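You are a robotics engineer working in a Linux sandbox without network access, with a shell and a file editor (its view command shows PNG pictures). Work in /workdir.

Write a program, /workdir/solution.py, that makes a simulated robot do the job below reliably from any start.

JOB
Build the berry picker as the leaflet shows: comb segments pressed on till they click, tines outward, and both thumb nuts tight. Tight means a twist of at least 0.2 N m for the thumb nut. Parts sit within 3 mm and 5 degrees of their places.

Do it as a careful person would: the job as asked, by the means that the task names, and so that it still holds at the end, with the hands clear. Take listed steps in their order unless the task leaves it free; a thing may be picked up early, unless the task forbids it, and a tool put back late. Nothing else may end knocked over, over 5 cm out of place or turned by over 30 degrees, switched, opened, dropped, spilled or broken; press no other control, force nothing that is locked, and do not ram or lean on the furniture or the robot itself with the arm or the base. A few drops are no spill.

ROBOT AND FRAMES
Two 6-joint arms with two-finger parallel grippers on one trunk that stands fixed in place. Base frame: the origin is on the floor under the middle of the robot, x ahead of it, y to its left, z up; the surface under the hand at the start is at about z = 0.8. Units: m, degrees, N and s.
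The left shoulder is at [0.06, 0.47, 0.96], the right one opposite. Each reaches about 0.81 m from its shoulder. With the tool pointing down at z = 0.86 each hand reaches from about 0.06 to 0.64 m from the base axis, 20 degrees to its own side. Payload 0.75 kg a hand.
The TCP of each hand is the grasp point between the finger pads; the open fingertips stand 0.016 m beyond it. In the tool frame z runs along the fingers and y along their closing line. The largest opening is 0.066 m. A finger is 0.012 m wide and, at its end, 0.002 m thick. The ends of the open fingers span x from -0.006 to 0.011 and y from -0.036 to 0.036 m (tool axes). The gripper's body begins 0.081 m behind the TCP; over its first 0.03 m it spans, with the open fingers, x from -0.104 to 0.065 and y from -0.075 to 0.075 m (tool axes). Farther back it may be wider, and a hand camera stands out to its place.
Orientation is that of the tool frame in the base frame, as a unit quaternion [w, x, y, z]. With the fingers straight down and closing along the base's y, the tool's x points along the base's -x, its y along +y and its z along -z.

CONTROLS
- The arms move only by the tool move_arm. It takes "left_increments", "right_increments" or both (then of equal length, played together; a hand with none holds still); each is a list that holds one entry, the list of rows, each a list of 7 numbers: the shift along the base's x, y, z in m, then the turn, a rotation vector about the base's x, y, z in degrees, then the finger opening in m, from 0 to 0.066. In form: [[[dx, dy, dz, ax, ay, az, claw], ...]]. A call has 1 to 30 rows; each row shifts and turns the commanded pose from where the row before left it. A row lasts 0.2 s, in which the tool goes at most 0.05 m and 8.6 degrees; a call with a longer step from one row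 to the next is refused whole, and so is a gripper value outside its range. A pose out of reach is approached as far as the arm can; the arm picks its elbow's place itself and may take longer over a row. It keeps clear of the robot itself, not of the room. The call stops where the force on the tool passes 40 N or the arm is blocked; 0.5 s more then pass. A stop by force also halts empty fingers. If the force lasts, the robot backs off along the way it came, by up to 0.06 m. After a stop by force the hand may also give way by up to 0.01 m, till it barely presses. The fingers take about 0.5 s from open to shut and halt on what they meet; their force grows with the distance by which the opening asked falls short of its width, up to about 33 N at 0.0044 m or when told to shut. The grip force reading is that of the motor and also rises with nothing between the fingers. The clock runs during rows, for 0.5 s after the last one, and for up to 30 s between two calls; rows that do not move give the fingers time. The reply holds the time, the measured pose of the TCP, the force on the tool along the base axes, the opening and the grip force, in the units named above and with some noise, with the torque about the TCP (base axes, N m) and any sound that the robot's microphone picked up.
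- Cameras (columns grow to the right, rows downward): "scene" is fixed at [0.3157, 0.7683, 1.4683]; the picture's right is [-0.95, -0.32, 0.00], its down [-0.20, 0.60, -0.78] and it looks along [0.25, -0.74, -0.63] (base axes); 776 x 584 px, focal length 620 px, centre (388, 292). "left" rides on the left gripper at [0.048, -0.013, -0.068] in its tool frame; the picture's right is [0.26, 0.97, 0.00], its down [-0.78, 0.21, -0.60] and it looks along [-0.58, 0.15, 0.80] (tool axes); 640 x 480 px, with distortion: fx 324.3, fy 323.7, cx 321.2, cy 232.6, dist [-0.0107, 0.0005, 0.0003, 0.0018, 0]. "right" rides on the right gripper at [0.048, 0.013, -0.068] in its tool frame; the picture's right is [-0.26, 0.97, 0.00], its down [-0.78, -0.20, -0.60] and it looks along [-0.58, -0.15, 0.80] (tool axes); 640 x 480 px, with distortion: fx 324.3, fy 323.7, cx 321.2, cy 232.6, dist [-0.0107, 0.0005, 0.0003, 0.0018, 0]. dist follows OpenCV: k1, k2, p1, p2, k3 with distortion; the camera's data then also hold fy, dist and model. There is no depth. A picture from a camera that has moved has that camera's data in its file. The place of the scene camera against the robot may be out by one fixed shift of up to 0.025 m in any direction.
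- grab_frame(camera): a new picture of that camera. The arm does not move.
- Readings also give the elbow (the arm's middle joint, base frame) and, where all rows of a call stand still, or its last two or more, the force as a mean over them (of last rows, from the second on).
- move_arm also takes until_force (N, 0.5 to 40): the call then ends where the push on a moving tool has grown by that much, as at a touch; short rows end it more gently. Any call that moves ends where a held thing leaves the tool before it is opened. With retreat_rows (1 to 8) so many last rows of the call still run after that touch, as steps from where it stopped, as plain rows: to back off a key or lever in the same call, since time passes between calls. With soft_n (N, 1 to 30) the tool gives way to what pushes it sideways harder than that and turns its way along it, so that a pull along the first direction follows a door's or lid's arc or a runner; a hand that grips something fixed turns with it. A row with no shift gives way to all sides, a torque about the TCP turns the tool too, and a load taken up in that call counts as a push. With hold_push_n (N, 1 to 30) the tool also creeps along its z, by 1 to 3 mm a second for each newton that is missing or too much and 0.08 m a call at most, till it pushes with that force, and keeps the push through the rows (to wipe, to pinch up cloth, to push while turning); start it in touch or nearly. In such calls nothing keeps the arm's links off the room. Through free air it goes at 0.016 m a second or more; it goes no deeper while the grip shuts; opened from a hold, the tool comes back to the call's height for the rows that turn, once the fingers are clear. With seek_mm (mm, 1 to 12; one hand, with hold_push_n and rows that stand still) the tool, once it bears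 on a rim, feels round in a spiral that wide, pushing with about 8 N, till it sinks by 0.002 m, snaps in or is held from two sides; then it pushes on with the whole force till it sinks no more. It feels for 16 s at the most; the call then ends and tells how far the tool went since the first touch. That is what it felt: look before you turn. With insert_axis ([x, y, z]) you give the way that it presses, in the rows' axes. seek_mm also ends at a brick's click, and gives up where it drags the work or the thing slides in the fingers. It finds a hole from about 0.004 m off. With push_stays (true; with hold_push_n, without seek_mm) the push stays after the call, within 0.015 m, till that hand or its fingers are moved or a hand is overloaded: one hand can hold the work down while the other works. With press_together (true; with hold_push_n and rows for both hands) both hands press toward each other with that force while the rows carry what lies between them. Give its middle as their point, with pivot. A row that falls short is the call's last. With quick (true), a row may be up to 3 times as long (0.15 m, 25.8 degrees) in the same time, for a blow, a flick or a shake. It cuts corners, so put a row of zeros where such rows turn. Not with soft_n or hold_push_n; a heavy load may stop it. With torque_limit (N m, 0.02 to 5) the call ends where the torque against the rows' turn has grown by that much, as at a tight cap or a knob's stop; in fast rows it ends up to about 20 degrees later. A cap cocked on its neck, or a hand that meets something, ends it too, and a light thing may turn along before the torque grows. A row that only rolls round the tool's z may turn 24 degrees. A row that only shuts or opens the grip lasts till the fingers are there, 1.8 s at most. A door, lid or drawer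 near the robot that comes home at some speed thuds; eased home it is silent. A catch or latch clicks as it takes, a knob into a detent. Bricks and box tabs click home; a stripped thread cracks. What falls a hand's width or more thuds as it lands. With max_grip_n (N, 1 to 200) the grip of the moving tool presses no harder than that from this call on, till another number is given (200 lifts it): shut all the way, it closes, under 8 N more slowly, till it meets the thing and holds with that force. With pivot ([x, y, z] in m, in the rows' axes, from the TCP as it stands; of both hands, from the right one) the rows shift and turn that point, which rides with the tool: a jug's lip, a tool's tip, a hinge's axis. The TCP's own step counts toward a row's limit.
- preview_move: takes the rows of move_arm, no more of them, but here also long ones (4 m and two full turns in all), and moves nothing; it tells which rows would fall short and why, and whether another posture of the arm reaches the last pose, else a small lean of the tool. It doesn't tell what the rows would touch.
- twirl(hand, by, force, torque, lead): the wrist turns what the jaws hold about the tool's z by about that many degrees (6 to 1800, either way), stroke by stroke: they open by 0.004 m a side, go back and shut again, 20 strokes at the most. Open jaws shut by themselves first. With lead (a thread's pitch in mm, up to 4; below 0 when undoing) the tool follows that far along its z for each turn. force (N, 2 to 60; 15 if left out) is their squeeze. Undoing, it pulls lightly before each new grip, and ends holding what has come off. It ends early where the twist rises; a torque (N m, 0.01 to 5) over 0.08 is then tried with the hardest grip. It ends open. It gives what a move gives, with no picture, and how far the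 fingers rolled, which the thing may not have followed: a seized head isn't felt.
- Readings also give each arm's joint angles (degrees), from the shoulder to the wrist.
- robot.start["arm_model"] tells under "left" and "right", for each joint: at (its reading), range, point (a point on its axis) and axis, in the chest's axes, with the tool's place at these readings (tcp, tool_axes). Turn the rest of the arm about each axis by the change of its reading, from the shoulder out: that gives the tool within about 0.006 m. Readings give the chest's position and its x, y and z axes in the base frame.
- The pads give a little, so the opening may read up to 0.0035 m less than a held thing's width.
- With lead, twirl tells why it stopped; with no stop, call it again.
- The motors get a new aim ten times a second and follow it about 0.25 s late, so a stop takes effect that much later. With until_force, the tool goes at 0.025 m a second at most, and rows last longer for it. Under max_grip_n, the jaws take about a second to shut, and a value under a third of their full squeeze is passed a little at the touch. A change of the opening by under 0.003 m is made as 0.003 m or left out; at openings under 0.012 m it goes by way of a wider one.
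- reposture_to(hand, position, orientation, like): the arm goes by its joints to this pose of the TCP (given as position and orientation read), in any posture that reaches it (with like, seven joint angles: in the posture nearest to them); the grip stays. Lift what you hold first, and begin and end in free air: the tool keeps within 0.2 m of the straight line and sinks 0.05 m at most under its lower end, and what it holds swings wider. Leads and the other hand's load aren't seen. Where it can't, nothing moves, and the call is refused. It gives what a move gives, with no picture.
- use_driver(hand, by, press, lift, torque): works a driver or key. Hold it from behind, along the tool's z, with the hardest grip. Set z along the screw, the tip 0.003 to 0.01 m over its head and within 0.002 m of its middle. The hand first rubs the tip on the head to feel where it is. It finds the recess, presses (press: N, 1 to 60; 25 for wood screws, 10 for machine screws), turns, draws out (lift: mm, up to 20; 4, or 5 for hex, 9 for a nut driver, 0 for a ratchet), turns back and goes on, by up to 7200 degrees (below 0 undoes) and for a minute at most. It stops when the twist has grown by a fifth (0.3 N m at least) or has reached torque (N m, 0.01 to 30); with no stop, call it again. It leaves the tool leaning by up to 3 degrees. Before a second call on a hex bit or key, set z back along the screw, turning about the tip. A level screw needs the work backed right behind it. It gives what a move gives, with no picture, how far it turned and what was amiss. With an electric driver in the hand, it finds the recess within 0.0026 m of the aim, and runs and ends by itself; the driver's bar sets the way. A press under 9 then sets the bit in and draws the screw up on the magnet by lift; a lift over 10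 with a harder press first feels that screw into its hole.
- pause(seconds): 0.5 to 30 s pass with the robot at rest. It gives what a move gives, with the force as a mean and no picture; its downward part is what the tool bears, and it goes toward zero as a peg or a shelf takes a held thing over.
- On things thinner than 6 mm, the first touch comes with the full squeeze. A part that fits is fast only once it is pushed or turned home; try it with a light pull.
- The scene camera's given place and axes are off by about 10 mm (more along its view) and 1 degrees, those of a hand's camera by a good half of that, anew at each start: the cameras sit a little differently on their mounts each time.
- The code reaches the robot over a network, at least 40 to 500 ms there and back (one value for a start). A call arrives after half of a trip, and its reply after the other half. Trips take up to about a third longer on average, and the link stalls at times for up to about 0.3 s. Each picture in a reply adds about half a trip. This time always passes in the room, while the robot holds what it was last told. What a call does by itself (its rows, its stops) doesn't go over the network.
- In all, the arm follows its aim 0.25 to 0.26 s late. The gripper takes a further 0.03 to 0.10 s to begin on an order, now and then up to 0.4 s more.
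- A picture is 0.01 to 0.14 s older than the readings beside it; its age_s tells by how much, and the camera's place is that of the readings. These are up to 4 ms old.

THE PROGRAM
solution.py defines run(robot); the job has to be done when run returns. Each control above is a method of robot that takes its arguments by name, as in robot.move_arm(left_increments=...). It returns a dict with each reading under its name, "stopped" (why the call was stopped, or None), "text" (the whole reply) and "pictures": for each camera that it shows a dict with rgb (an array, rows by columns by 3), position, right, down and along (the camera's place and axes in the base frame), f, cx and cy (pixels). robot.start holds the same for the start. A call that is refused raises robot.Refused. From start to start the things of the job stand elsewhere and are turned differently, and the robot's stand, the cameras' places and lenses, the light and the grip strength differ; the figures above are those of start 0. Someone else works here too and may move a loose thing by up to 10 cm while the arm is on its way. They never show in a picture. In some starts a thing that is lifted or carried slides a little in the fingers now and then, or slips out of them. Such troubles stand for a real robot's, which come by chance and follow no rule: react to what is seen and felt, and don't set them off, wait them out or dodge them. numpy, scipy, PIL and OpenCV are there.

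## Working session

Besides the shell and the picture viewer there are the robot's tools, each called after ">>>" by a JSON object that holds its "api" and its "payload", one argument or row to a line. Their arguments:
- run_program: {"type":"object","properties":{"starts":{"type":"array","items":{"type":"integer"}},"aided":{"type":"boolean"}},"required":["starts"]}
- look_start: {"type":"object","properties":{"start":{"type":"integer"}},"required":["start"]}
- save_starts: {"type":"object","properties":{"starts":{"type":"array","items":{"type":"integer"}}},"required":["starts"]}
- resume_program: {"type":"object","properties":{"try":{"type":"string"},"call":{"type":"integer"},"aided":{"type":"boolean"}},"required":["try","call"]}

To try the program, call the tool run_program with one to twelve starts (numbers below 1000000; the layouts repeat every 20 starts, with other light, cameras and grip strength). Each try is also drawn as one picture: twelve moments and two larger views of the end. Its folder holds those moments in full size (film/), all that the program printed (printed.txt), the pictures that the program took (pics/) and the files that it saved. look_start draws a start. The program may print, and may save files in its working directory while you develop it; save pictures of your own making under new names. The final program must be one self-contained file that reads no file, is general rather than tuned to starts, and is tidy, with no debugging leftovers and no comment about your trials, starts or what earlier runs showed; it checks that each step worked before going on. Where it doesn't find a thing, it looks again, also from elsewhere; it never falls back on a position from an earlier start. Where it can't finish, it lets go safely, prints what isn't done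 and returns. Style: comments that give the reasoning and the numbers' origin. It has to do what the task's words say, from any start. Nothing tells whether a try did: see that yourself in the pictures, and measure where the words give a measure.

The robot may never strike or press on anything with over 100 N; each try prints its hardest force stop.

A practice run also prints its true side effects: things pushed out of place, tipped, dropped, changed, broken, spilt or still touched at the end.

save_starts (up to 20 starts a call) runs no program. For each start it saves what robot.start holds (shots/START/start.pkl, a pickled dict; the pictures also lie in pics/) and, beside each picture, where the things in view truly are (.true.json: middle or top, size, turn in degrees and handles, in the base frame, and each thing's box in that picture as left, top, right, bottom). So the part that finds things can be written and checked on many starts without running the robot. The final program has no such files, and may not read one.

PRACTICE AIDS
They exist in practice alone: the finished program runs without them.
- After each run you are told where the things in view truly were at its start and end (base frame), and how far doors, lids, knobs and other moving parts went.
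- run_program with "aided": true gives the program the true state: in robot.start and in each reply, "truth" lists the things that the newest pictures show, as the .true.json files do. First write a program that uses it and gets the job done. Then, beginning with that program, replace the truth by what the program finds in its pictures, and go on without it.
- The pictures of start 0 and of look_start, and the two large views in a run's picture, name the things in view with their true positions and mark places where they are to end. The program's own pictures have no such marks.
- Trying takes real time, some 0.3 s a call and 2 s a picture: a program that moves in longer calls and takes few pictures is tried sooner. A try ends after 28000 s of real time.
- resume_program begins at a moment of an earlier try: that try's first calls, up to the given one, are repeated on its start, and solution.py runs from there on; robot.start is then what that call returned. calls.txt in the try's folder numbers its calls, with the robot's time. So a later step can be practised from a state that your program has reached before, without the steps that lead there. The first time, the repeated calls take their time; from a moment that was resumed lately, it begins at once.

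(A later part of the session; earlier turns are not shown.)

```bash
cd /workdir && cat src/c_zparts.py src/d_arm.py
```

```text
# ---------------------------------------------------------------------------
# The parts, in mm, measured from many views of them. Each has its origin in the
# middle of its underside and the floor's axes: x from the comb to the back, z up.
# ---------------------------------------------------------------------------
PLATE = 9.0          # thickness of the floor and of the handle plate
WALL = 62.0          # height of the sides and the back
ROD_X, ROD_Y, ROD_TOP = 11.5, 61.5, 94.0
COMB_X, COMB_PITCH = -54.0, 18.0
BACK_X, NOTCH_X = 59.0, -30.0


def make_floor():
    s = Shape()
    s.box((-65, 65), (-68, 68), (0, PLATE), WOOD)
    for i, x in itertools.product(range(6), (COMB_X - 5.5, COMB_X + 5.5)):
        stud = (x, (i - 2.5) * COMB_PITCH)
        s.bar(stud, 2, PLATE, PLATE + 10, 2.35, METAL, pitch=4, cone=1.5)
        s.ring(np.r_[stud, PLATE + 10], Z, 1.4, METAL, 4)
    for (x, y), side in itertools.product([(COMB_X, ROD_Y), (50, ROD_Y), (BACK_X, 35)], (-1, 1)):
        s.bar((x, side * y), 2, PLATE, PLATE + 14, 3.0, METAL, cone=1.2)
        s.ring(np.r_[x, side * y, PLATE + 13], Z, 2.9, METAL, 6)
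    for side in (-1, 1):
        s.bar((ROD_X, side * ROD_Y), 2, PLATE, ROD_TOP, 2.75, METAL, cone=2)
        s.ring(np.r_[ROD_X, side * ROD_Y, ROD_TOP], Z, 1.9, METAL, 6)
    return s.done()


def make_comb():
    s = Shape()
    s.box((-11, 11), (-8.5, 8.5), (0, 18), BLACK, pitch=1.5)
    for y in (-4.5, 4.5):
        s.bar((y, 4.0), 0, -87, -11, 1.5, TINE, pitch=4)
    return s.done()


def make_bar():
    s = Shape()
    s.prism([(-68, 0), (-55, 0), (-55, 19), (55, 19), (55, 0), (68, 0), (68, 28), (-68, 28)],
            0, -9.8, 9.8, METAL,
            [[(-68, 0), (-55, 0), (-55, 28), (-68, 28)], [(55, 0), (68, 0), (68, 28), (55, 28)],
             [(-68, 19), (68, 19), (68, 28), (-68, 28)]])
    for side in (-1, 1):
        s.ring(np.r_[0, side * ROD_Y, 28], Z, 3.5, HOLE)
    return s.done()


def make_side():
    s = Shape()
    s.prism([(0, -42), (28.3, -42), (28.3, -65), (41.5, -65), (WALL, -42), (WALL, -35), (53, -35),
             (53, -25), (WALL, -25), (WALL, 65), (0, 65)], 1, -6.5, 6.5, RED,
            [[(0, -42), (53, -42), (53, 65), (0, 65)],
             [(28.3, -65), (41.5, -65), (WALL, -42), (WALL, -35), (28.3, -35)],
             [(28.3, -25), (WALL, -25), (WALL, 65), (28.3, 65)]])
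    for x in (ROD_X, 50):
        s.ring(np.r_[x, 0, WALL], Z, 3.4, HOLE)
    return s.done()


def make_back():
    s = Shape()
    s.box((-6, 6), (-54, 54), (0, WALL), RED)
    for y in (-35, 35):
        s.ring(np.r_[0, y, WALL], Z, 3.4, HOLE)
    return s.done()


def make_gate():
    s = Shape()
    s.box((-2, 2), (-52, 52), (0, 48), YELLOW)
    s.bar((48, 0), 1, -67, 67, 3.9, YELLOW)
    for side in (-1, 1):
        s.ring(np.r_[0, side * 67, 48], Y * side, 3.9, YELLOW)
    return s.done()


def make_lid():
    """The handle plate."""
    s = Shape()
    s.box((-53.5, 53.5), (-68, 68), (0, PLATE), WOOD)
    for side in (-1, 1):
        s.box(sorted((side * 41.5, side * 50.5)), (-8.5, 8.5), (PLATE, 51), WOOD)
        s.ring(np.r_[0, side * ROD_Y, PLATE], Z, 3.4, HOLE)
        for x in np.arange(-38, 39, 4.0):    # the grip is a barrel, 22 mm across in its middle
            s.edge((x - 1, 0, 41.5), (x + 1, 0, 41.5), X, X, RED, count=1,
                   radius=side * (11.1 - 2.0 * (x / 41.5) ** 2))
    angles = np.arange(8) * np.pi / 4
    s.solid(np.c_[np.cos(angles), np.sin(angles)] * 9.5 + (0, 41.5), 0, -41.5, 41.5)
    return s.done()


def make_nut():
    s = Shape()
    s.bar((0, 0), 2, 4, 15, 13, YELLOW, pitch=2)
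    s.ring(np.r_[0, 0, 16], Z, 12.55, YELLOW, 36)
    s.ring(np.r_[0, 0, 4], -Z, 13, YELLOW, 36)
    s.ring(np.r_[0, 0, 16], Z, 3.05, HOLE, 16)
    return s.done()


def make_block(half_x, half_y, height, stuff, pitch=4.0):
    s = Shape()
    s.box((-half_x, half_x), (-half_y, half_y), (0, height), stuff, pitch)
    return s.done()


def make_board():
    """The work board, with its origin on top."""
    s = Shape()
    s.box((-210, 210), (-380, 380), (-15, 0), BOARD, pitch=12)
    return s.done()


def make_surroundings():
    """What stands round the board and is tall: a grow bag off its left end, the leaflet behind."""
    s = Shape()
    angles = np.arange(20) * np.pi / 10
    s.prism(np.c_[np.cos(angles), np.sin(angles)] * 172 + (-16, 581), 2, -15, 235, BLACK, pitch=25)
    s.box((235, 400), (-500, 500), (-15, 400), BLACK, pitch=100)
    return s.done()


SHAPES = dict(board=make_board(), surroundings=make_surroundings(),
              floor=make_floor(), comb=make_comb(), bar=make_bar(), side=make_side(),
              back=make_back(), gate=make_gate(), lid=make_lid(), nut=make_nut(),
              side_rack=make_block(45, 52, 18, WOOD), back_rack=make_block(47, 45, 18, WOOD))


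# Where the parts belong on the floor, in the leaflet's order.
SEATS = dict(comb=[(COMB_X, (i - 2.5) * COMB_PITCH, PLATE) for i in range(6)],
             bar=[(COMB_X, 0, PLATE)],
             side=[(0, ROD_Y, PLATE), (0, -ROD_Y, PLATE)],
             back=[(BACK_X, 0, PLATE)],
             gate=[(NOTCH_X, 0, PLATE + 53 + 3.9 - 48)],
             lid=[(ROD_X, 0, PLATE + WALL)],
             nut=[(ROD_X, ROD_Y, 2 * PLATE + WALL), (ROD_X, -ROD_Y, 2 * PLATE + WALL)])
# The way in, from where a part clears its neighbours: x and z from its seat, and a turn about z.
# The back has only 1 mm of play between the sides, so it goes in askew and is squared in there.
WAYS_IN = dict(comb=[(0, 27, 0)], bar=[(0, 32, 0)], side=[(0, 102, 0)], gate=[(0, 65, 0)], lid=[(0, 40, 0)],
               back=[(-22, 74, 28), (-22, 42, 28), (-22, 38, 0), (0, 34, 0)], nut=[(0, 31, 0)])
# Where it has to be threaded on or in: the height above its seat, and the points of it that must hit.
ENTRIES = dict(comb=[(10, [(-11, 0, 0), (11, 0, 0)])],
               bar=[(15, [(0, -ROD_Y, 0), (0, ROD_Y, 0)])],
               side=[(85, [(ROD_X, 0, 0)]), (14, [(50, 0, 0)])],
               back=[(14, [(0, -35, 0), (0, 35, 0)])],
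               gate=[(7, [(0, -ROD_Y, 48), (0, ROD_Y, 48)])],
               lid=[(23, [(0, -ROD_Y, 0), (0, ROD_Y, 0)])],
               nut=[(14, [(0, 0, 0)])])
# How many turns about its z leave a part looking the same.
SYMMETRY = dict(floor=1, comb=1, side=1, bar=2, back=2, gate=2, lid=2, nut=24)

# ---------------------------------------------------------------------------
# The arms. Joints are (waist, shoulder, elbow, forearm roll, wrist pitch, tool roll).
# Poses are kept in the work frame: that of the picker's floor where it was first seen.
# ---------------------------------------------------------------------------
UPPER = np.array([0.06, 0.0, 0.3])      # shoulder to elbow at rest, from arm_model
FOREARM, HAND = 0.3, 0.1998             # elbow to wrist, wrist to TCP
DOWN = np.diag([-1.0, 1.0, -1.0])       # the tool pointing down, its camera toward the robot
TIP = np.array([3.3, 0, 16]) * MM       # middle of the fingertips' edge in the tool frame
OPEN = 0.066
# A joint's aim has to lead it by the sag to carry the arm, and by the band on top of that to
# overcome its friction. Measured by stepping the arms to and fro, with the wrist 0.5 m out;
# the shoulder's figures grow with that distance, by the last two (per m).
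SAG = np.array([0, -1.24, -0.52, 0, 0, 0]) * DEG
BAND = np.array([0.26, 0.76, 0.33, 0.12, 0.14, 0.26]) * DEG
SAG_GROWTH, BAND_GROWTH = -3.2 * DEG, 1.4 * DEG
STIFFNESS = np.array([75, 150, 185, 38, 40, 25])    # N m for a radian of lead, from the same steps
# What is unknown about an arm before it has seen anything, as standard deviations after the
# manual's figures: six joint zeros, the camera's place on the hand, the robot's place.
ARM_DOUBT = np.r_[np.array([1, 1, 1, 2.5, 2.5, 4]) * DEG, [7 * MM] * 3, [0.6 * DEG] * 3,
                  np.array([15, 15, 8]) * MM, np.array([0.4, 0.4, 2]) * DEG]
# What these 18 numbers leave unexplained of a well-seen pose.
ARM_NOISE = spread(0.3, 0.1)


def finger_pieces(gap):
    """Corners (mm, tool frame) of the fingers' blades and of their thick roots."""
    blade = [(x, y, 16) for x in (-1.7, 8.3) for y in (0, 1.6)]
    neck = [(x, y, -25) for x in (-16.4, 16.4) for y in (4.1, 19.7)]
    root = [(x, y, z) for x in (-26, 26) for y in (4.1, 30) for z in (-43, -81)]
    return [(np.array(piece) + (0, gap / MM / 2, 0)) * (1, side, 1)
            for piece in (blade + neck, neck + root) for side in (-1, 1)]


def make_blades(gap):
    s = Shape()
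    for piece in finger_pieces(gap)[:2]:
        s.lump(piece, BLACK, pitch=1.5)
    return s.done()


@functools.lru_cache(None)
def make_hand(gap):
    """All that rides with the tool, as one hand's camera shows the other hand."""
    s = Shape()
    for piece in finger_pieces(gap):
        s.lump(piece, BLACK, pitch=4)
    s.box((-30, 27), (-75, 75), (-102, -81), BLACK, 8)       # the fingers' rail
    s.box((27, 64), (-25, 25), (-88, -60), BLACK, 8)         # the camera on its stalk
    s.box((-104, -30), (-23, 23), (-135, -97), BLACK, 8)     # the bracket opposite
    s.box((-32, 32), (-32, 32), (-230, -102), BLACK, 15)     # the wrist
    return s.done()


def glide(A, B, shift=10 * MM, turn=4 * DEG):
    """Poses on the straight way from A to B, in steps no longer than given."""
    way, swing = B[:3, 3] - A[:3, 3], rotvec(B @ inv(A))
    count = int(max(np.linalg.norm(way) / shift, np.linalg.norm(swing) / turn)) + 1
    return np.array([pose(A[:3, 3] + way * s, rot(swing * s) @ A[:3, :3])
                     for s in np.arange(1, count + 1) / count])


def joint_line(a, b):
    """Rows from a to b at about 0.2 m/s."""
    count = int(np.max(np.abs(b - a) / (np.array([4, 4, 5, 7, 7, 8]) * DEG))) + 1
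    return list(np.linspace(a, b, count + 1)[1:])


class Arm:
    def __init__(self, robot, name):
        self.robot, self.name = robot, name
        self.sign = -1 if name == 'left' else 1
        start = robot.start
        self.shoulder = np.add(start['chest position'], start['arm_model'][name]['point'][1])
        self.base = np.eye(4)
        self.errors, self.doubt, self.sightings = np.zeros(18), np.diag(ARM_DOUBT ** 2), []
        self.grip, self.load = OPEN, None
        self.hold = self.taken = None       # the load's pose in the tool frame: now, and when it was taken
        self.park = self.solve(pose((0.22, -self.sign * 0.33, 1.12), DOWN))     # high, by its own shoulder
        self.take_readings(start)
        self.mount = inv(self.chain(self.q)) @ Picture(start['pictures'][name]).told
        # The joints' aims, the way each last moved (-1, 0, 1), and the lead that was found missing.
        self.aim, self.way, self.bias = self.q, np.zeros(6), np.zeros(6)

    # ----- kinematics -----
    def chain(self, q, joints=False):
        """The tool's pose for joint angles q as the motors reckon it (and elbow and wrist)."""
        upper = rot(Z * self.sign * q[0]) @ rot(Y * q[1])
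        fore = upper @ rot(Y * q[2])
        wrist = fore @ rot(Z * self.sign * q[3]) @ rot(Y * q[4])
        elbow_at = self.shoulder + upper @ UPPER
        wrist_at = elbow_at + fore[:, 2] * FOREARM
        T = pose(wrist_at + wrist[:, 2] * HAND, wrist @ rot(Z * self.sign * q[5]))
        return (T, elbow_at, wrist_at) if joints else T

    def solve(self, T):
        """The inverse of chain, elbow up; T may be a stack of poses."""
        w = T[..., :3, 3] - HAND * T[..., :3, 2] - self.shoulder
        upper, crank = np.linalg.norm(UPPER), np.arctan2(UPPER[0], UPPER[2])
        heading = np.arctan2(w[..., 1], w[..., 0])
        bend = np.arccos(np.clip(((w ** 2).sum(-1) - upper ** 2 - FOREARM ** 2) / (2 * upper * FOREARM), -1, 1))
        lift = (np.arctan2(np.hypot(w[..., 0], w[..., 1]), w[..., 2])
                - np.arctan2(FOREARM * np.sin(bend), upper + FOREARM * np.cos(bend)))
        fore = Rotation.from_euler('ZY', np.stack([heading, lift + bend], -1).reshape(-1, 2)).as_matrix()
        M = np.swapaxes(fore, 1, 2).reshape(T[..., :3, :3].shape) @ T[..., :3, :3]
        return np.stack([self.sign * heading, lift - crank, bend + crank,
                         self.sign * np.arctan2(M[..., 1, 2], M[..., 0, 2]),
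                         np.arccos(np.clip(M[..., 2, 2], -1, 1)),
                         self.sign * np.arctan2(M[..., 2, 1], -M[..., 2, 0])], -1)

    def footing(self, errors=None):
        """The robot's base frame in the work frame."""
        return nudge(np.eye(4), (self.errors if errors is None else errors)[12:]) @ self.base

    def tool_at(self, q, errors=None):
        """Where the tool truly is when the motors read q."""
        errors = self.errors if errors is None else errors
        return self.footing(errors) @ self.chain(q + errors[:6])

    def lens(self, errors=None):
        """Where the camera truly is in the tool frame."""
        return nudge(self.mount, (self.errors if errors is None else errors)[6:12])

    def joints_for(self, T):
        return self.solve(inv(self.footing()) @ T) - self.errors[:6]

    @property
    def tool(self):
        return self.tool_at(self.q)

    # ----- learning the arm's errors from pictures -----
    def expect(self, q, T, errors=None):
        """A pose in the camera's axes: of the work frame at joint angles q, else of the tool."""
        camera = self.lens(errors) if q is None else self.tool_at(q, errors) @ self.lens(errors)
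        return inv(camera) @ T

    def slopes(self, q, T):
        here = self.expect(q, T)
        return np.array([between(here, self.expect(q, T, self.errors + step)) for step in np.eye(18) * 1e-5]).T / 1e-5

    def doubt_of(self, q, T):
        J = self.slopes(q, T)
        return J @ self.doubt @ J.T + ARM_NOISE

    def learn(self, q, T, found):
        """Takes in that a thing at the known pose T was found thus in a picture."""
        damp = np.linalg.inv(np.eye(6) + found.info @ ARM_NOISE)
        self.sightings.append((q, T, found.T, damp @ found.info, damp @ found.pull))
        for _ in range(3):
            info = np.diag(ARM_DOUBT ** -2.0)
            pull = -info @ self.errors
            for q, T, seen, weight, lean in self.sightings:
                J = self.slopes(q, T)
                info += J.T @ weight @ J
                pull += J.T @ (lean - weight @ between(seen, self.expect(q, T)))
            self.doubt = np.linalg.inv(info)
            self.errors = self.errors + self.doubt @ pull

    # ----- moving -----
    def aim_for(self, q, way):
        farther = np.hypot(*(self.chain(q, joints=True)[2] - self.shoulder)[:2]) - 0.5
        aim = q + SAG + way * BAND + self.bias
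        aim[1] += farther * (SAG_GROWTH + way[1] * BAND_GROWTH)
        return aim

    def take_readings(self, reply):
        w, x, y, z = reply[self.name + '_orientation']
        self.q = self.solve(pose(reply[self.name + '_position'], Rotation.from_quat([x, y, z, w]).as_matrix()))
        self.gap = reply[self.name + '_finger_gap']
        self.reply = reply

    def anchor(self, q):
        """Goes to q by absolute pose, after which the commanded pose is known exactly."""
        T = self.chain(q)
        x, y, z, w = Rotation.from_matrix(T[:3, :3]).as_quat()
        try:
            self.take_readings(self.robot.reposture_to(
                hand=self.name, position=T[:3, 3].tolist(), orientation=[w, x, y, z],
                like=np.insert(q / DEG, 2, 0).tolist()))
        except self.robot.Refused as e:
            say('   ANCHOR REFUSED', e)
            self.send([q] * 2)
        self.aim, self.way = np.array(q), np.zeros(6)

    def send(self, aims, **options):
        """Sends joint aims as rows; tells whether all of them were played."""
        rows, last = [], self.chain(self.aim)
        for T in [T for q in aims for T in [self.chain(q)]]:
            for step in glide(last, T, 49 * MM, 8.5 * DEG):
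                rows.append([*(step[:3, 3] - last[:3, 3]), *rotvec(step @ inv(last)) / DEG, self.grip])
                last = step
        rows = np.round(rows, 6).tolist()
        for i in range(0, len(rows), 30):
            reply = self.robot.move_arm(**{self.name + '_increments': [rows[i:i + 30]]}, **options)
            self.take_readings(reply)
            if reply['stopped'] or any('out of reach' in key for key in reply):
                self.aim, self.way = self.q, np.zeros(6)
                return False
        self.aim = np.array(aims[-1])
        return True

    def jacobian(self, q, point=(0, 0, 0)):
        """How a point of the tool shifts and the tool turns, in the work frame, with each joint."""
        here = self.tool_at(q)
        near = [self.tool_at(q + step) for step in np.eye(6) * 1e-5]
        return np.array([np.r_[apply(T, point) - apply(here, point), rotvec(T @ inv(here))] for T in near]).T / 1e-5

    def aims_along(self, path):
        last, aims = self.q, []
        for q in path:
            moves = np.abs(q - last) > 0.05 * DEG
            self.way = np.where(moves, np.sign(q - last), self.way)
            last = np.where(moves, q, last)
            aims.append(self.aim_for(last, self.way))
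        return aims

    def follow(self, path, rest=1, **options):
        """Takes the joints along a path, each aim leading by the joint's band."""
        aims = self.aims_along(path)
        return self.send(aims + aims[-1:] * rest, **options)

    def line(self, T, shift=15 * MM, turn=6 * DEG, **options):
        return self.follow(self.joints_for(glide(self.tool, T, shift, turn)), **options)

    def ramp(self, T, point, drift=(0, 0), roll=0.03 * DEG):
        """The way down to T, as a function that gives the tool's pose at a height above it.

        A joint at rest may be anywhere within its band, but one that slides trails its aim by a
        known amount. So the tool also tilts a little as it comes down, about a point of its own,
        just enough to keep the waist and the elbow sliding (by roll and 0.06 degrees a mm).
        drift is a sideways offset for each unit of height, to pass a neighbour."""
        J, up = self.jacobian(self.joints_for(T), point), np.r_[drift, 1]
        plain = np.linalg.solve(J, np.r_[up, 0, 0, 0])
        rates = plain[0] + np.copysign(roll / MM, plain[0]), min(plain[2], -0.06 * DEG / MM)
        tilt = J[3:] @ np.linalg.solve(np.vstack([J[[0, 1, 2, 5]], np.eye(6)[[0, 2]]]), np.r_[up, 0, rates])
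        pivot = apply(T, point)

        def at(height):
            turn = rot(tilt * max(height, 0))
            return pose(pivot - turn @ pivot + (up if height > 0 else Z) * height, turn) @ T
        return at

    def sliding(self, ramp):
        return np.sign(self.joints_for(ramp(1 * MM)) - self.joints_for(ramp(3 * MM)))

    def poise(self, ramp, height):
        """Goes to a height on a ramp. Rows add up small errors, so it ends by absolute pose."""
        top = ramp(height)
        if np.linalg.norm(top[:3, 3] - self.tool[:3, 3]) > 4 * MM:
            self.line(top, shift=8 * MM, rest=0)
        self.anchor(self.aim_for(self.joints_for(top), -self.sliding(ramp)))

    def come_down(self, ramp, top, bottom, step=2 * MM):
        """Slides down a ramp between two heights."""
        self.way = self.sliding(ramp)
        aims = [self.aim_for(self.joints_for(ramp(h)), self.way)
                for h in np.linspace(top, bottom, int((top - bottom) / step) + 2)]
        return self.send(aims + aims[-1:] * 2)

    def adapt(self, T, gain=0.7):
        """After a free slide to T. Some of the miss is chance, so not all of it is made good."""
        self.bias = np.clip(self.bias + gain * (self.joints_for(T) - self.q), -1.5 * DEG, 1.5 * DEG)

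    def lead_for(self, q, force, point):
        """What the aims need to press straight down. A command that merely lay lower would push
        sideways as well, so each joint gets the lead for its share of the load."""
        return self.jacobian(q, point)[:3].T @ (-Z * force) / STIFFNESS

    def push(self, force, point):
        """Presses down from where the tool is."""
        lead = self.lead_for(self.q, force, point)
        self.way = np.where(np.abs(lead) > 0.2 * BAND, np.sign(lead), 0)
        return self.send(np.linspace(self.aim, self.aim_for(self.q, self.way) + lead, 4)[[1, 2, 3, 3, 3]])

    def relax(self):
        self.way = np.zeros(6)
        return self.send(np.linspace(self.aim, self.aim_for(self.q, self.way), 3)[[1, 2, 2]])

    # ----- seeing -----
    def photo(self):
        picture = Picture(self.robot.grab_frame(camera=self.name)['pictures'][self.name])
        picture.q, picture.gap = self.solve(picture.told @ inv(self.mount)), self.gap
        picture.arm, picture.camera = self, self.tool_at(picture.q) @ self.lens()
        self.mask_fingers(picture)
        return picture

    def mask_fingers(self, picture, margin=3):
        mask = np.zeros(picture.free.shape, np.uint8)
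        for piece in finger_pieces(picture.gap):
            # Points all over the piece, as some of its corners lie behind the lens.
            share = np.linspace(0, 1, 9)[:, None, None, None]
            points = apply(inv(self.lens()), (piece * share + piece[:, None] * (1 - share)).reshape(-1, 3) * MM)
            points = points[points[:, 2] > 6 * MM]
            pixels = points[:, :2] / points[:, 2:] * picture.f + picture.centre
            cv2.fillConvexPoly(mask, cv2.convexHull(np.round(pixels).astype(np.int32)), 1)
        picture.free = cv2.dilate(mask, np.ones((2 * margin + 1,) * 2, np.uint8)) == 0
```

```bash
cd /workdir && cat src/e_plan.py src/f_find.py
```

```text
# ---------------------------------------------------------------------------
# Planning: which hand takes a part how, and which way it goes.
# ---------------------------------------------------------------------------
class Part:
    def __init__(self, kind, T):
        self.kind, self.shape, self.T = kind, SHAPES[kind], T
        self.seat = None        # its pose on the floor, once it is built in


# Places to pinch, in mm: the closing axis, the width there, a point midway between the pads,
# how far the fingertips reach past that point, and a price for being off the part's middle.
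# The tips stay above a comb's tines and above the bar's underside, where the combs will be.
PINCHES = dict(
    comb=[(X, 22, (0, 0, 12.5), 5, 0), (Y, 17, (0, 0, 9), 5, 0.3)],
    bar=[(X, 19.6, (0, y, 25), 4, (y / 40) ** 2) for y in (-40, -20, 0, 20, 40)],
    side=[(Y, 13, (x, 0, z), 10, ((x - 5) / 45) ** 2) for x, z in ((-45, 43), (-12, 51), (0, 51), (28, 51))],
    back=[(X, 12, (0, y, 51), 10, (y / 35) ** 2) for y in (-30, -15, 0, 15, 30)],
    gate=[(X, 7.8, (0, y, 48), 12, (y / 35) ** 2) for y in (-30, -15, 0, 15, 30)],
    lid=[(Y, 22, (x, 0, 41.5), 10, (x / 25) ** 2) for x in (-20, 0, 20)],
    nut=[(X, 26, (0, 0, 10), 6, 0)])
ELBOW_LEAST = 29 * DEG      # any straighter, and the elbow no longer follows its aim
TILT_MOST = 50 * DEG        # any more, and the camera or the bracket meets the board
STOPOVER_RISE = 0.03
TRAVEL_HEIGHT = 0.08        # over all that may lie about unseen; the racks' walls end at 68 mm


class Grasp:
    """A way to hold a part: the tool's pose in the part's frame."""

    def __init__(self, axis, width, point, depth, price, lean):
        along = rot(axis * lean * DEG) @ -Z
        turn = np.c_[np.cross(axis, along), axis, along]
        depth -= 4 * abs(np.sin(lean * DEG))   # the tips' edge is 10 mm long, so its corner dips in a lean
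        self.T = pose(np.array(point) * MM + along * depth * MM - turn @ TIP, turn)
        self.point, self.width, self.price, self.lean = np.array(point) * MM, width * MM, price, lean
        self.opening = round(self.width + 14 * MM, 3)


@functools.lru_cache(None)
def grasps_of(kind):
    """All grasps in which the hand does not run into the part itself."""
    grasps = [Grasp(side * axis, *rest, lean) for axis, *rest in PINCHES[kind] for side in (-1, 1)
              for lean in (*range(-45, 46, 5), *range(60, 301, 15))]
    return [g for g in grasps if clearance(make_hand(g.opening), g.T, SHAPES[kind], np.eye(4)) > 1 * MM]


@functools.lru_cache(None)
def twins(kind):
    return np.array([pose(turn=rot(Z * 2 * np.pi * i / SYMMETRY[kind])) for i in range(SYMMETRY[kind])])


def strain(arm, tools, tilt_most=TILT_MOST):
    """How ill a stack of tool poses suits an arm; inf if it cannot take them."""
    q = arm.joints_for(tools)
    tilt = np.arccos(np.clip(-tools[..., 2, 2], -1, 1))
    low = np.array([-100 * DEG, -60 * DEG, ELBOW_LEAST, -100 * DEG, 15 * DEG, -168 * DEG])
    high = np.array([100, 66, 145, 100, 121, 168]) * DEG
    cost = (tilt / (22 * DEG)) ** 2 + (np.maximum(50 * DEG - q[..., 2], 0) / (14 * DEG)) ** 2
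    return np.where(((q > low) & (q < high)).all(-1) & (tilt < tilt_most), cost, np.inf)


def room(shape, T, parts):
    return min(clearance(shape, T, part.shape, part.T) for part in parts)


def arm_room(arm, q, gap, parts):
    """The least room round the hand and the forearm at joint angles q."""
    tool, elbow, wrist = arm.chain(q + arm.errors[:6], joints=True)
    footing = arm.footing()
    forearm = apply(footing, np.linspace(elbow, wrist, 8))
    tall = [p.shape.distance(apply(inv(p.T), forearm), 0.1) - 35 * MM for p in parts if p.kind == 'surroundings']
    return min([room(make_hand(gap), footing @ tool, parts), *tall])


class Station:
    """A pose in which a part is picked up or put down, and the poses on its way down to it."""

    def __init__(self, kind, T, parts, way=None):
        self.kind, self.T, self.parts = kind, T, parts
        way = way or [shifted(T, Z * STOPOVER_RISE)]
        self.way = np.array([*way, *glide(way[-1], shifted(T, Z * 10 * MM), 30 * MM)])
        self.known = {}

    def strains(self, arm):
        """For each grasp and each twin pose of the part."""
        holds = twins(self.kind)[None] @ np.array([g.T for g in grasps_of(self.kind)])[:, None]
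        return np.max([strain(arm, T @ holds) for T in (self.T, *self.way[:-1:2])], axis=0)

    def best(self, arm, grasp, strains):
        """The least cost of a grasp here, tight places counted in, and the part's twin pose for it."""
        if (arm, grasp) not in self.known:
            best = np.inf, None
            for i in np.argsort(strains):
                if strains[i] >= best[0]:
                    break
                twin = twins(self.kind)[i]
                cost = strains[i] + self.tightness(arm, grasp.opening, twin @ grasp.T)
                if cost < best[0]:
                    best = cost, self.T @ twin
            self.known[arm, grasp] = best
        return self.known[arm, grasp]

    def tightness(self, arm, opening, hold):
        # The fingertips come near the board and the neighbours by design; the rest of the hand
        # is judged on the way down as well, where it wants more room.
        low = arm_room(arm, arm.joints_for(self.T @ hold), opening, self.parts)
        if low < 0.3 * MM:
            return np.inf
        high = min(arm_room(arm, q, opening, self.parts) for q in arm.joints_for(self.way @ hold))
        return np.inf if high < 2.5 * MM else 0.3 * soft(low, 3 * MM, 0) + 2 * soft(high, 9 * MM, 2 * MM)


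def way_in(kind, T):
    return [T @ flat(x * MM, 0, z * MM, yaw * DEG) for x, z, yaw in WAYS_IN[kind]]


class Carry:
    """One hand takes a part from one pose to another."""

    def __init__(self, arm, grasp, start, end, cost):
        self.arm, self.grasp, self.start, self.end, self.cost = arm, grasp, start, end, cost


def plan_carry(arms, start, end, limit=np.inf):
    """The cheapest carry from one station to another, or None."""
    grasps, offers, best = grasps_of(start.kind), [], None
    for arm in arms:
        a, b = start.strains(arm), end.strains(arm)
        hopes = a.min(1) + b.min(1) + [g.price for g in grasps]
        offers += [(hopes[i], arm, grasps[i], a[i], b[i]) for i in np.flatnonzero(hopes < limit)]
    for hope, arm, grasp, a, b in sorted(offers, key=lambda offer: offer[0]):
        if hope >= limit:
            break
        at_end, end_pose = end.best(arm, grasp, b)
        if at_end < limit:
            at_start, start_pose = start.best(arm, grasp, a)
            if at_start + at_end + grasp.price < limit:
                limit = at_start + at_end + grasp.price
                best = Carry(arm, grasp, start_pose, end_pose, limit)
    return best


def varied_grasps(arms, station):
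    """For each arm and each lean the cheapest grasp that suits a station, as (cost, arm, grasp)."""
    grasps, found = grasps_of(station.kind), {}
    for arm in arms:
        strains = station.strains(arm)
        hopes = strains.min(1) + [g.price for g in grasps]
        for i in np.argsort(hopes)[:np.isfinite(hopes).sum()]:
            key = arm, *grasps[i].T[:3, 1:3].round(2).ravel()
            if key not in found and grasps[i].lean % 10 == 0:
                cost = station.best(arm, grasps[i], strains[i])[0] + grasps[i].price
                if cost < np.inf:
                    found[key] = cost, arm, grasps[i]
    return list(found.values())


def free_spots(shape, board, parts):
    """Poses all over the board for a part, with the room that each has (seen from above)."""
    cell, half = 2 * MM, SHAPES['board'].high[:2]
    free = np.ones((2 * half / cell).astype(int), np.uint8)
    for part in parts:
        if part.kind != 'board':
            for corners in part.shape.corners:
                cells = (apply(inv(board) @ part.T, corners)[:, :2] + half) / cell
                cv2.fillConvexPoly(free, cv2.convexHull(np.round(cells[:, ::-1]).astype(np.int32)), 0)
    distance = cv2.distanceTransform(free, cv2.DIST_L2, 5) * cell
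    spots = np.array([flat(x, y, 0, yaw) for yaw in np.arange(0, 2 * np.pi, 20 * DEG)
                      for x in np.arange(-0.195, 0.15, 0.015) for y in np.arange(-0.3, 0.31, 0.015)])
    footprint = np.array(list(itertools.product(*[np.linspace(low, high, int((high - low) / 0.012) + 2)
                                                  for low, high in zip(shape.low[:2], shape.high[:2])])))
    points = np.swapaxes(spots[:, :2, :2] @ footprint.T, 1, 2) + spots[:, None, :2, 3]
    on_board = (np.abs(points) < half - 4 * MM).all((1, 2))
    cells = ((points[on_board] + half) / cell).astype(int)
    return board @ spots[on_board], distance[cells[..., 0], cells[..., 1]].min(1)


def plan_stopover(arms, start, end, board, keep_off=(), limit=np.inf):
    """A carry to a free spot on the board from which a second carry gets to the end station
    (if there is one). Returns the cost of both and the first carry."""
    spots, rooms = free_spots(SHAPES[start.kind], board, [*start.parts, *keep_off])
    spots, rooms = spots[rooms > 12 * MM], rooms[rooms > 12 * MM]
    extras = 1.5 * np.linalg.norm(spots[:, :3, 3] - start.T[:3, 3], axis=1) + 1.5 * soft(rooms, 30 * MM, 12 * MM)
    hopes = extras
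    for station in (start, end) if end else (start,):
        hopes = hopes + np.min([cost + strain(arm, shifted(spots @ grasp.T, Z * STOPOVER_RISE))
                                for cost, arm, grasp in varied_grasps(arms, station)]
                               + [np.full(len(spots), np.inf)], axis=0)
    best = None
    for tried, i in enumerate(np.argsort(hopes)[:80]):
        if hopes[i] >= limit or (best and tried >= 10):
            break
        stop = Station(start.kind, spots[i], start.parts)
        first = plan_carry(arms, start, stop, limit - extras[i])
        second = first and end and plan_carry(arms, stop, end, limit - extras[i] - first.cost)
        if first and (second or not end):
            limit, best = extras[i] + first.cost + (second.cost if end else 0), first
    return limit, best


NUT_OPENING = 0.042


def plan_strokes(arms, T, parts):
    """How to turn a nut at T: an arm, a grasp, and the first and last angle of a clockwise stroke.

    An upright tool seldom reaches that far, so the hand leans and swings round the rod."""
    angles, best, plan = -np.arange(48) * 15 * DEG, np.inf, None
    for arm, grasp in itertools.product(arms, [g for g in grasps_of('nut') if g.T[0, 1] > 0]):
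        tools = np.array([T @ flat(0, 0, 0, angle) @ grasp.T for angle in angles])
        costs, q = strain(arm, tools), arm.joints_for(tools)
        for i in np.flatnonzero(costs[:24] < best):
            costs[[i, i + 24]] += np.interp(arm_room(arm, q[i], NUT_OPENING, parts) / MM, (1.9, 2, 5), (1e3, 3, 0))
        for first, count in itertools.product(range(24), range(3, 13)):
            span = slice(first, first + count + 1)
            cost = costs[span].max() + 24 / count
            if cost < min(best, 1e3) and np.abs(np.diff(q[span], axis=0)).max() < 40 * DEG:
                best, plan = cost, (arm, grasp, angles[first], angles[first + count])
    return plan


def viewpoint(arm, target, eye, parts):
    """Joint angles with the camera at eye and the target above the fingers in its picture, or None."""
    lens, ray = arm.lens(), unit(target - eye)
    square = Rotation.align_vectors([ray], [lens[:3, :3] @ unit(np.array([0, -0.35, 1]))])[0].as_matrix()
    turns = [rot(ray * roll) @ square for roll in np.arange(0, 360, 10) * DEG]
    tools = np.array([pose(eye - turn @ lens[:3, 3], turn) for turn in turns])
    q = arm.joints_for(tools)
    costs = strain(arm, tools, 75 * DEG) + ((q - arm.q) ** 2).sum(1) / 4
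    for i in np.argsort(costs)[:np.isfinite(costs).sum()]:
        if arm_room(arm, q[i], OPEN, parts) > 15 * MM:
            return q[i]
    return None


def raised(arm, q, height):
    """Joint angles with the tool at least that high, drawn in as far as the reach demands."""
    T = arm.tool_at(q)
    if T[2, 3] >= height:
        return q
    T[2, 3] = height
    inward = unit((apply(arm.footing(), arm.shoulder) - T[:3, 3]) * (1, 1, 0))
    while arm.joints_for(T)[2] < min(q[2], 45 * DEG) - 0.1 * DEG:
        T = shifted(T, inward * 4 * MM)
    return arm.joints_for(T)


def plan_way(arm, goal, parts):
    """Rows of joint angles from where the arm is to the goal, as low as is safe; or None."""
    gap = round(max(arm.gap, arm.grip), 3)
    riders = [(make_hand(gap), np.eye(4))] + ([(arm.load.shape, arm.hold)] if arm.load else [])
    corners = np.vstack([apply(T, shape.hull) for shape, T in riders])

    def room_at(q):
        tool = arm.tool_at(q)
        return min([arm_room(arm, q, gap, parts)] + [room(shape, tool @ T, parts) for shape, T in riders[1:]])

    ends = [(apply(arm.tool_at(q), corners), room_at(q)) for q in (arm.q, goal)]
    for height in (0, *np.arange(0.06, 0.37, 0.025)):
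        stops = [arm.q, raised(arm, arm.q, height), raised(arm, goal, height), goal]
        legs = [joint_line(a, b) for a, b in zip(stops, stops[1:]) if a is not b]
        rows = [q for leg in legs for q in leg]
        for q in [q for a, b in zip([arm.q] + rows, rows) for q in np.linspace(a, b, 3)[1:]]:
            points = apply(arm.tool_at(q), corners)
            aside = [np.linalg.norm((points - there)[:, :2], axis=1).max() for there, _ in ends]
            # Near its ends a way need not have more room than they have.
            wanted = min(12 * MM, *[least - 1 * MM + 0.1 * far for far, (_, least) in zip(aside, ends)])
            if (min(aside) > 60 * MM and points[:, 2].min() < TRAVEL_HEIGHT) or room_at(q) < wanted:
                break
        else:
            # The arm lags a quarter of a second, so it waits at the corners.
            return [q for leg in legs for q in leg + leg[-1:]][:-1]
    return None


# ---------------------------------------------------------------------------
# Searching: pictures are laid onto level planes, where the top edges of an
# upright part look the same from everywhere and can be matched by a stencil.
# ---------------------------------------------------------------------------
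CELL = 2 * MM
HEADINGS = np.arange(16) * np.pi / 8


@functools.lru_cache(None)
def stencil(kind):
    """A part's edges from straight above: points, the headings out of the part, and their stuff."""
    shape, eye = SHAPES[kind], Z * 100.0
    points, out, _, seen = shape.outline(eye)
    keep = seen & (np.abs(shape.tangents[:, 2]) < 0.1) & (shape.stuff != HOLE) & ~shape.hides(points, eye)
    if kind == 'floor':
        keep &= shape.stuff == WOOD     # its pegs are too fine for the cells
    keep = np.flatnonzero(keep)[::max(keep.sum() // 60, 1)]
    return points[keep], np.arctan2(out[keep, 1], out[keep, 0]), shape.stuff[keep]


class Overhead:
    """Several pictures of a square or oblong of the work frame."""

    def __init__(self, pictures, middle, half):
        axes = [np.arange(m - h, m + h, CELL) for m, h in zip(middle, half)]
        self.grid = np.stack(np.meshgrid(*axes, indexing='ij'), -1)
        self.pictures, self.known = pictures, {}

    def edges(self, level, stuff):
        """For each heading and cell, how much the pictures show an edge of that stuff there."""
        if (level, stuff) not in self.known:
            points = np.dstack([self.grid, np.full(self.grid.shape[:2], level)])
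            total = np.zeros((len(HEADINGS), *points.shape[:2]), np.float32)
            weights = np.full(points.shape[:2], 0.02, np.float32)
            for picture in self.pictures:
                local = apply(inv(picture.camera), points)
                pixels = picture.project(local)
                steep = (picture.camera[2, 3] - level) / np.linalg.norm(local, axis=2)
                weight = np.float32(steep ** 3 * (picture.shows(pixels, 6) & (local[..., 2] > 0.03) & (steep > 0.45)))
                column, row, columns, rows = cv2.boundingRect(np.uint8(weight > 0))
                if min(rows, columns) > 2:
                    box = np.s_[row:row + rows, column:column + columns]
                    total[:, box[0], box[1]] += weight[box] * edges_by_heading(picture.sample(pixels[box]), stuff)
                    weights += weight
            self.known[level, stuff] = np.uint8(255 * total / weights)
        return self.known[level, stuff]

    def search(self, kind, height, most):
        """The likeliest poses of a part that stands at a height, the best first, with their scores."""
        points, headings, stuff = stencil(kind)
        levels = np.round((points[:, 2] + height) / (3 * MM)) * 3 * MM
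        rim = int(np.linalg.norm(points[:, :2], axis=1).max() / CELL) + 1
        maps = {key: np.pad(self.edges(*key), ((0, 0), (rim, rim), (rim, rim))) for key in set(zip(levels, stuff))}
        counts = np.where(stuff == TINE, 1, 2)
        rows, columns = self.grid.shape[:2]
        best, best_yaw = np.zeros((2, rows, columns))
        for yaw in np.arange(0, 360 / SYMMETRY[kind], 3) * DEG:
            cells = np.rint((points @ rot(Z * yaw).T)[:, :2] / CELL).astype(int) + rim
            bins = np.rint((headings + yaw) / HEADINGS[1]).astype(int) % len(HEADINGS)
            score = np.zeros((rows, columns), np.uint16)
            for i in np.repeat(np.arange(len(points)), counts // counts.min()):
                score += maps[levels[i], stuff[i]][bins[i], cells[i, 0]:, cells[i, 1]:][:rows, :columns]
            best_yaw[score > best] = yaw
            best = np.maximum(best, score)
        best, found = best / 255 / (counts // counts.min()).sum(), []
        for _ in range(most):
            cell = np.unravel_index(best.argmax(), best.shape)
            found.append((best[cell], flat(*self.grid[cell], height, best_yaw[cell])))
            best[np.linalg.norm(self.grid - self.grid[cell], axis=2) < 12 * MM] = 0
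        return found


def edges_by_heading(colour, stuff):
    along_x, along_y = (cv2.Sobel(colour, cv2.CV_32F, *order) / 8 for order in ((0, 1), (1, 0)))
    xx, yy, xy = (along_x ** 2).sum(2), (along_y ** 2).sum(2), (along_x * along_y).sum(2)
    heading = 0.5 * np.arctan2(2 * xy, xx - yy)
    contrast = (xx + yy) / (4.0 + 0.06 * colour.mean(2)) ** 2
    rows, columns = np.indices(heading.shape, np.float32)
    behind, ahead = (cv2.remap(colour, columns + step * np.sin(heading), rows + step * np.cos(heading),
                               cv2.INTER_LINEAR, borderMode=cv2.BORDER_REPLICATE) for step in (-1.5, 1.5))
    agree = np.cos(heading - np.float32(HEADINGS)[:, None, None])
    suits = np.where(agree > 0, likeness(stuff, behind, ahead), likeness(stuff, ahead, behind))
    return contrast / (1 + contrast) * suits * soft(np.abs(agree), 0.86, 0.97)


def resting(shape, T, board):
    """The pose in which a part settles from T: on the board, on the table, or across the board's edge."""
    T = flat(*T[:2, 3], 0, yaw_of(T))
    points = np.vstack([np.linspace(corners, corners[::-1], 25).reshape(-1, 3) for corners in shape.corners]
                       + [shape.probes])
    over_board = (np.abs(apply(inv(board) @ T, points)[:, :2]) < SHAPES['board'].high[:2]).all(1)
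    ground = np.where(over_board, 0, SHAPES['board'].low[2])
    # Its middle sinks as low as it can, by a shift and two small tilts, with no point underground.
    lift = np.c_[np.ones(len(points)), points[:, 1], -points[:, 0]]
    z, *tilt = linprog((1, 0, 0), -lift, points[:, 2] - ground, bounds=(-0.25, 0.25)).x
    return nudge(T, np.r_[0, 0, z, tilt, 0])
```

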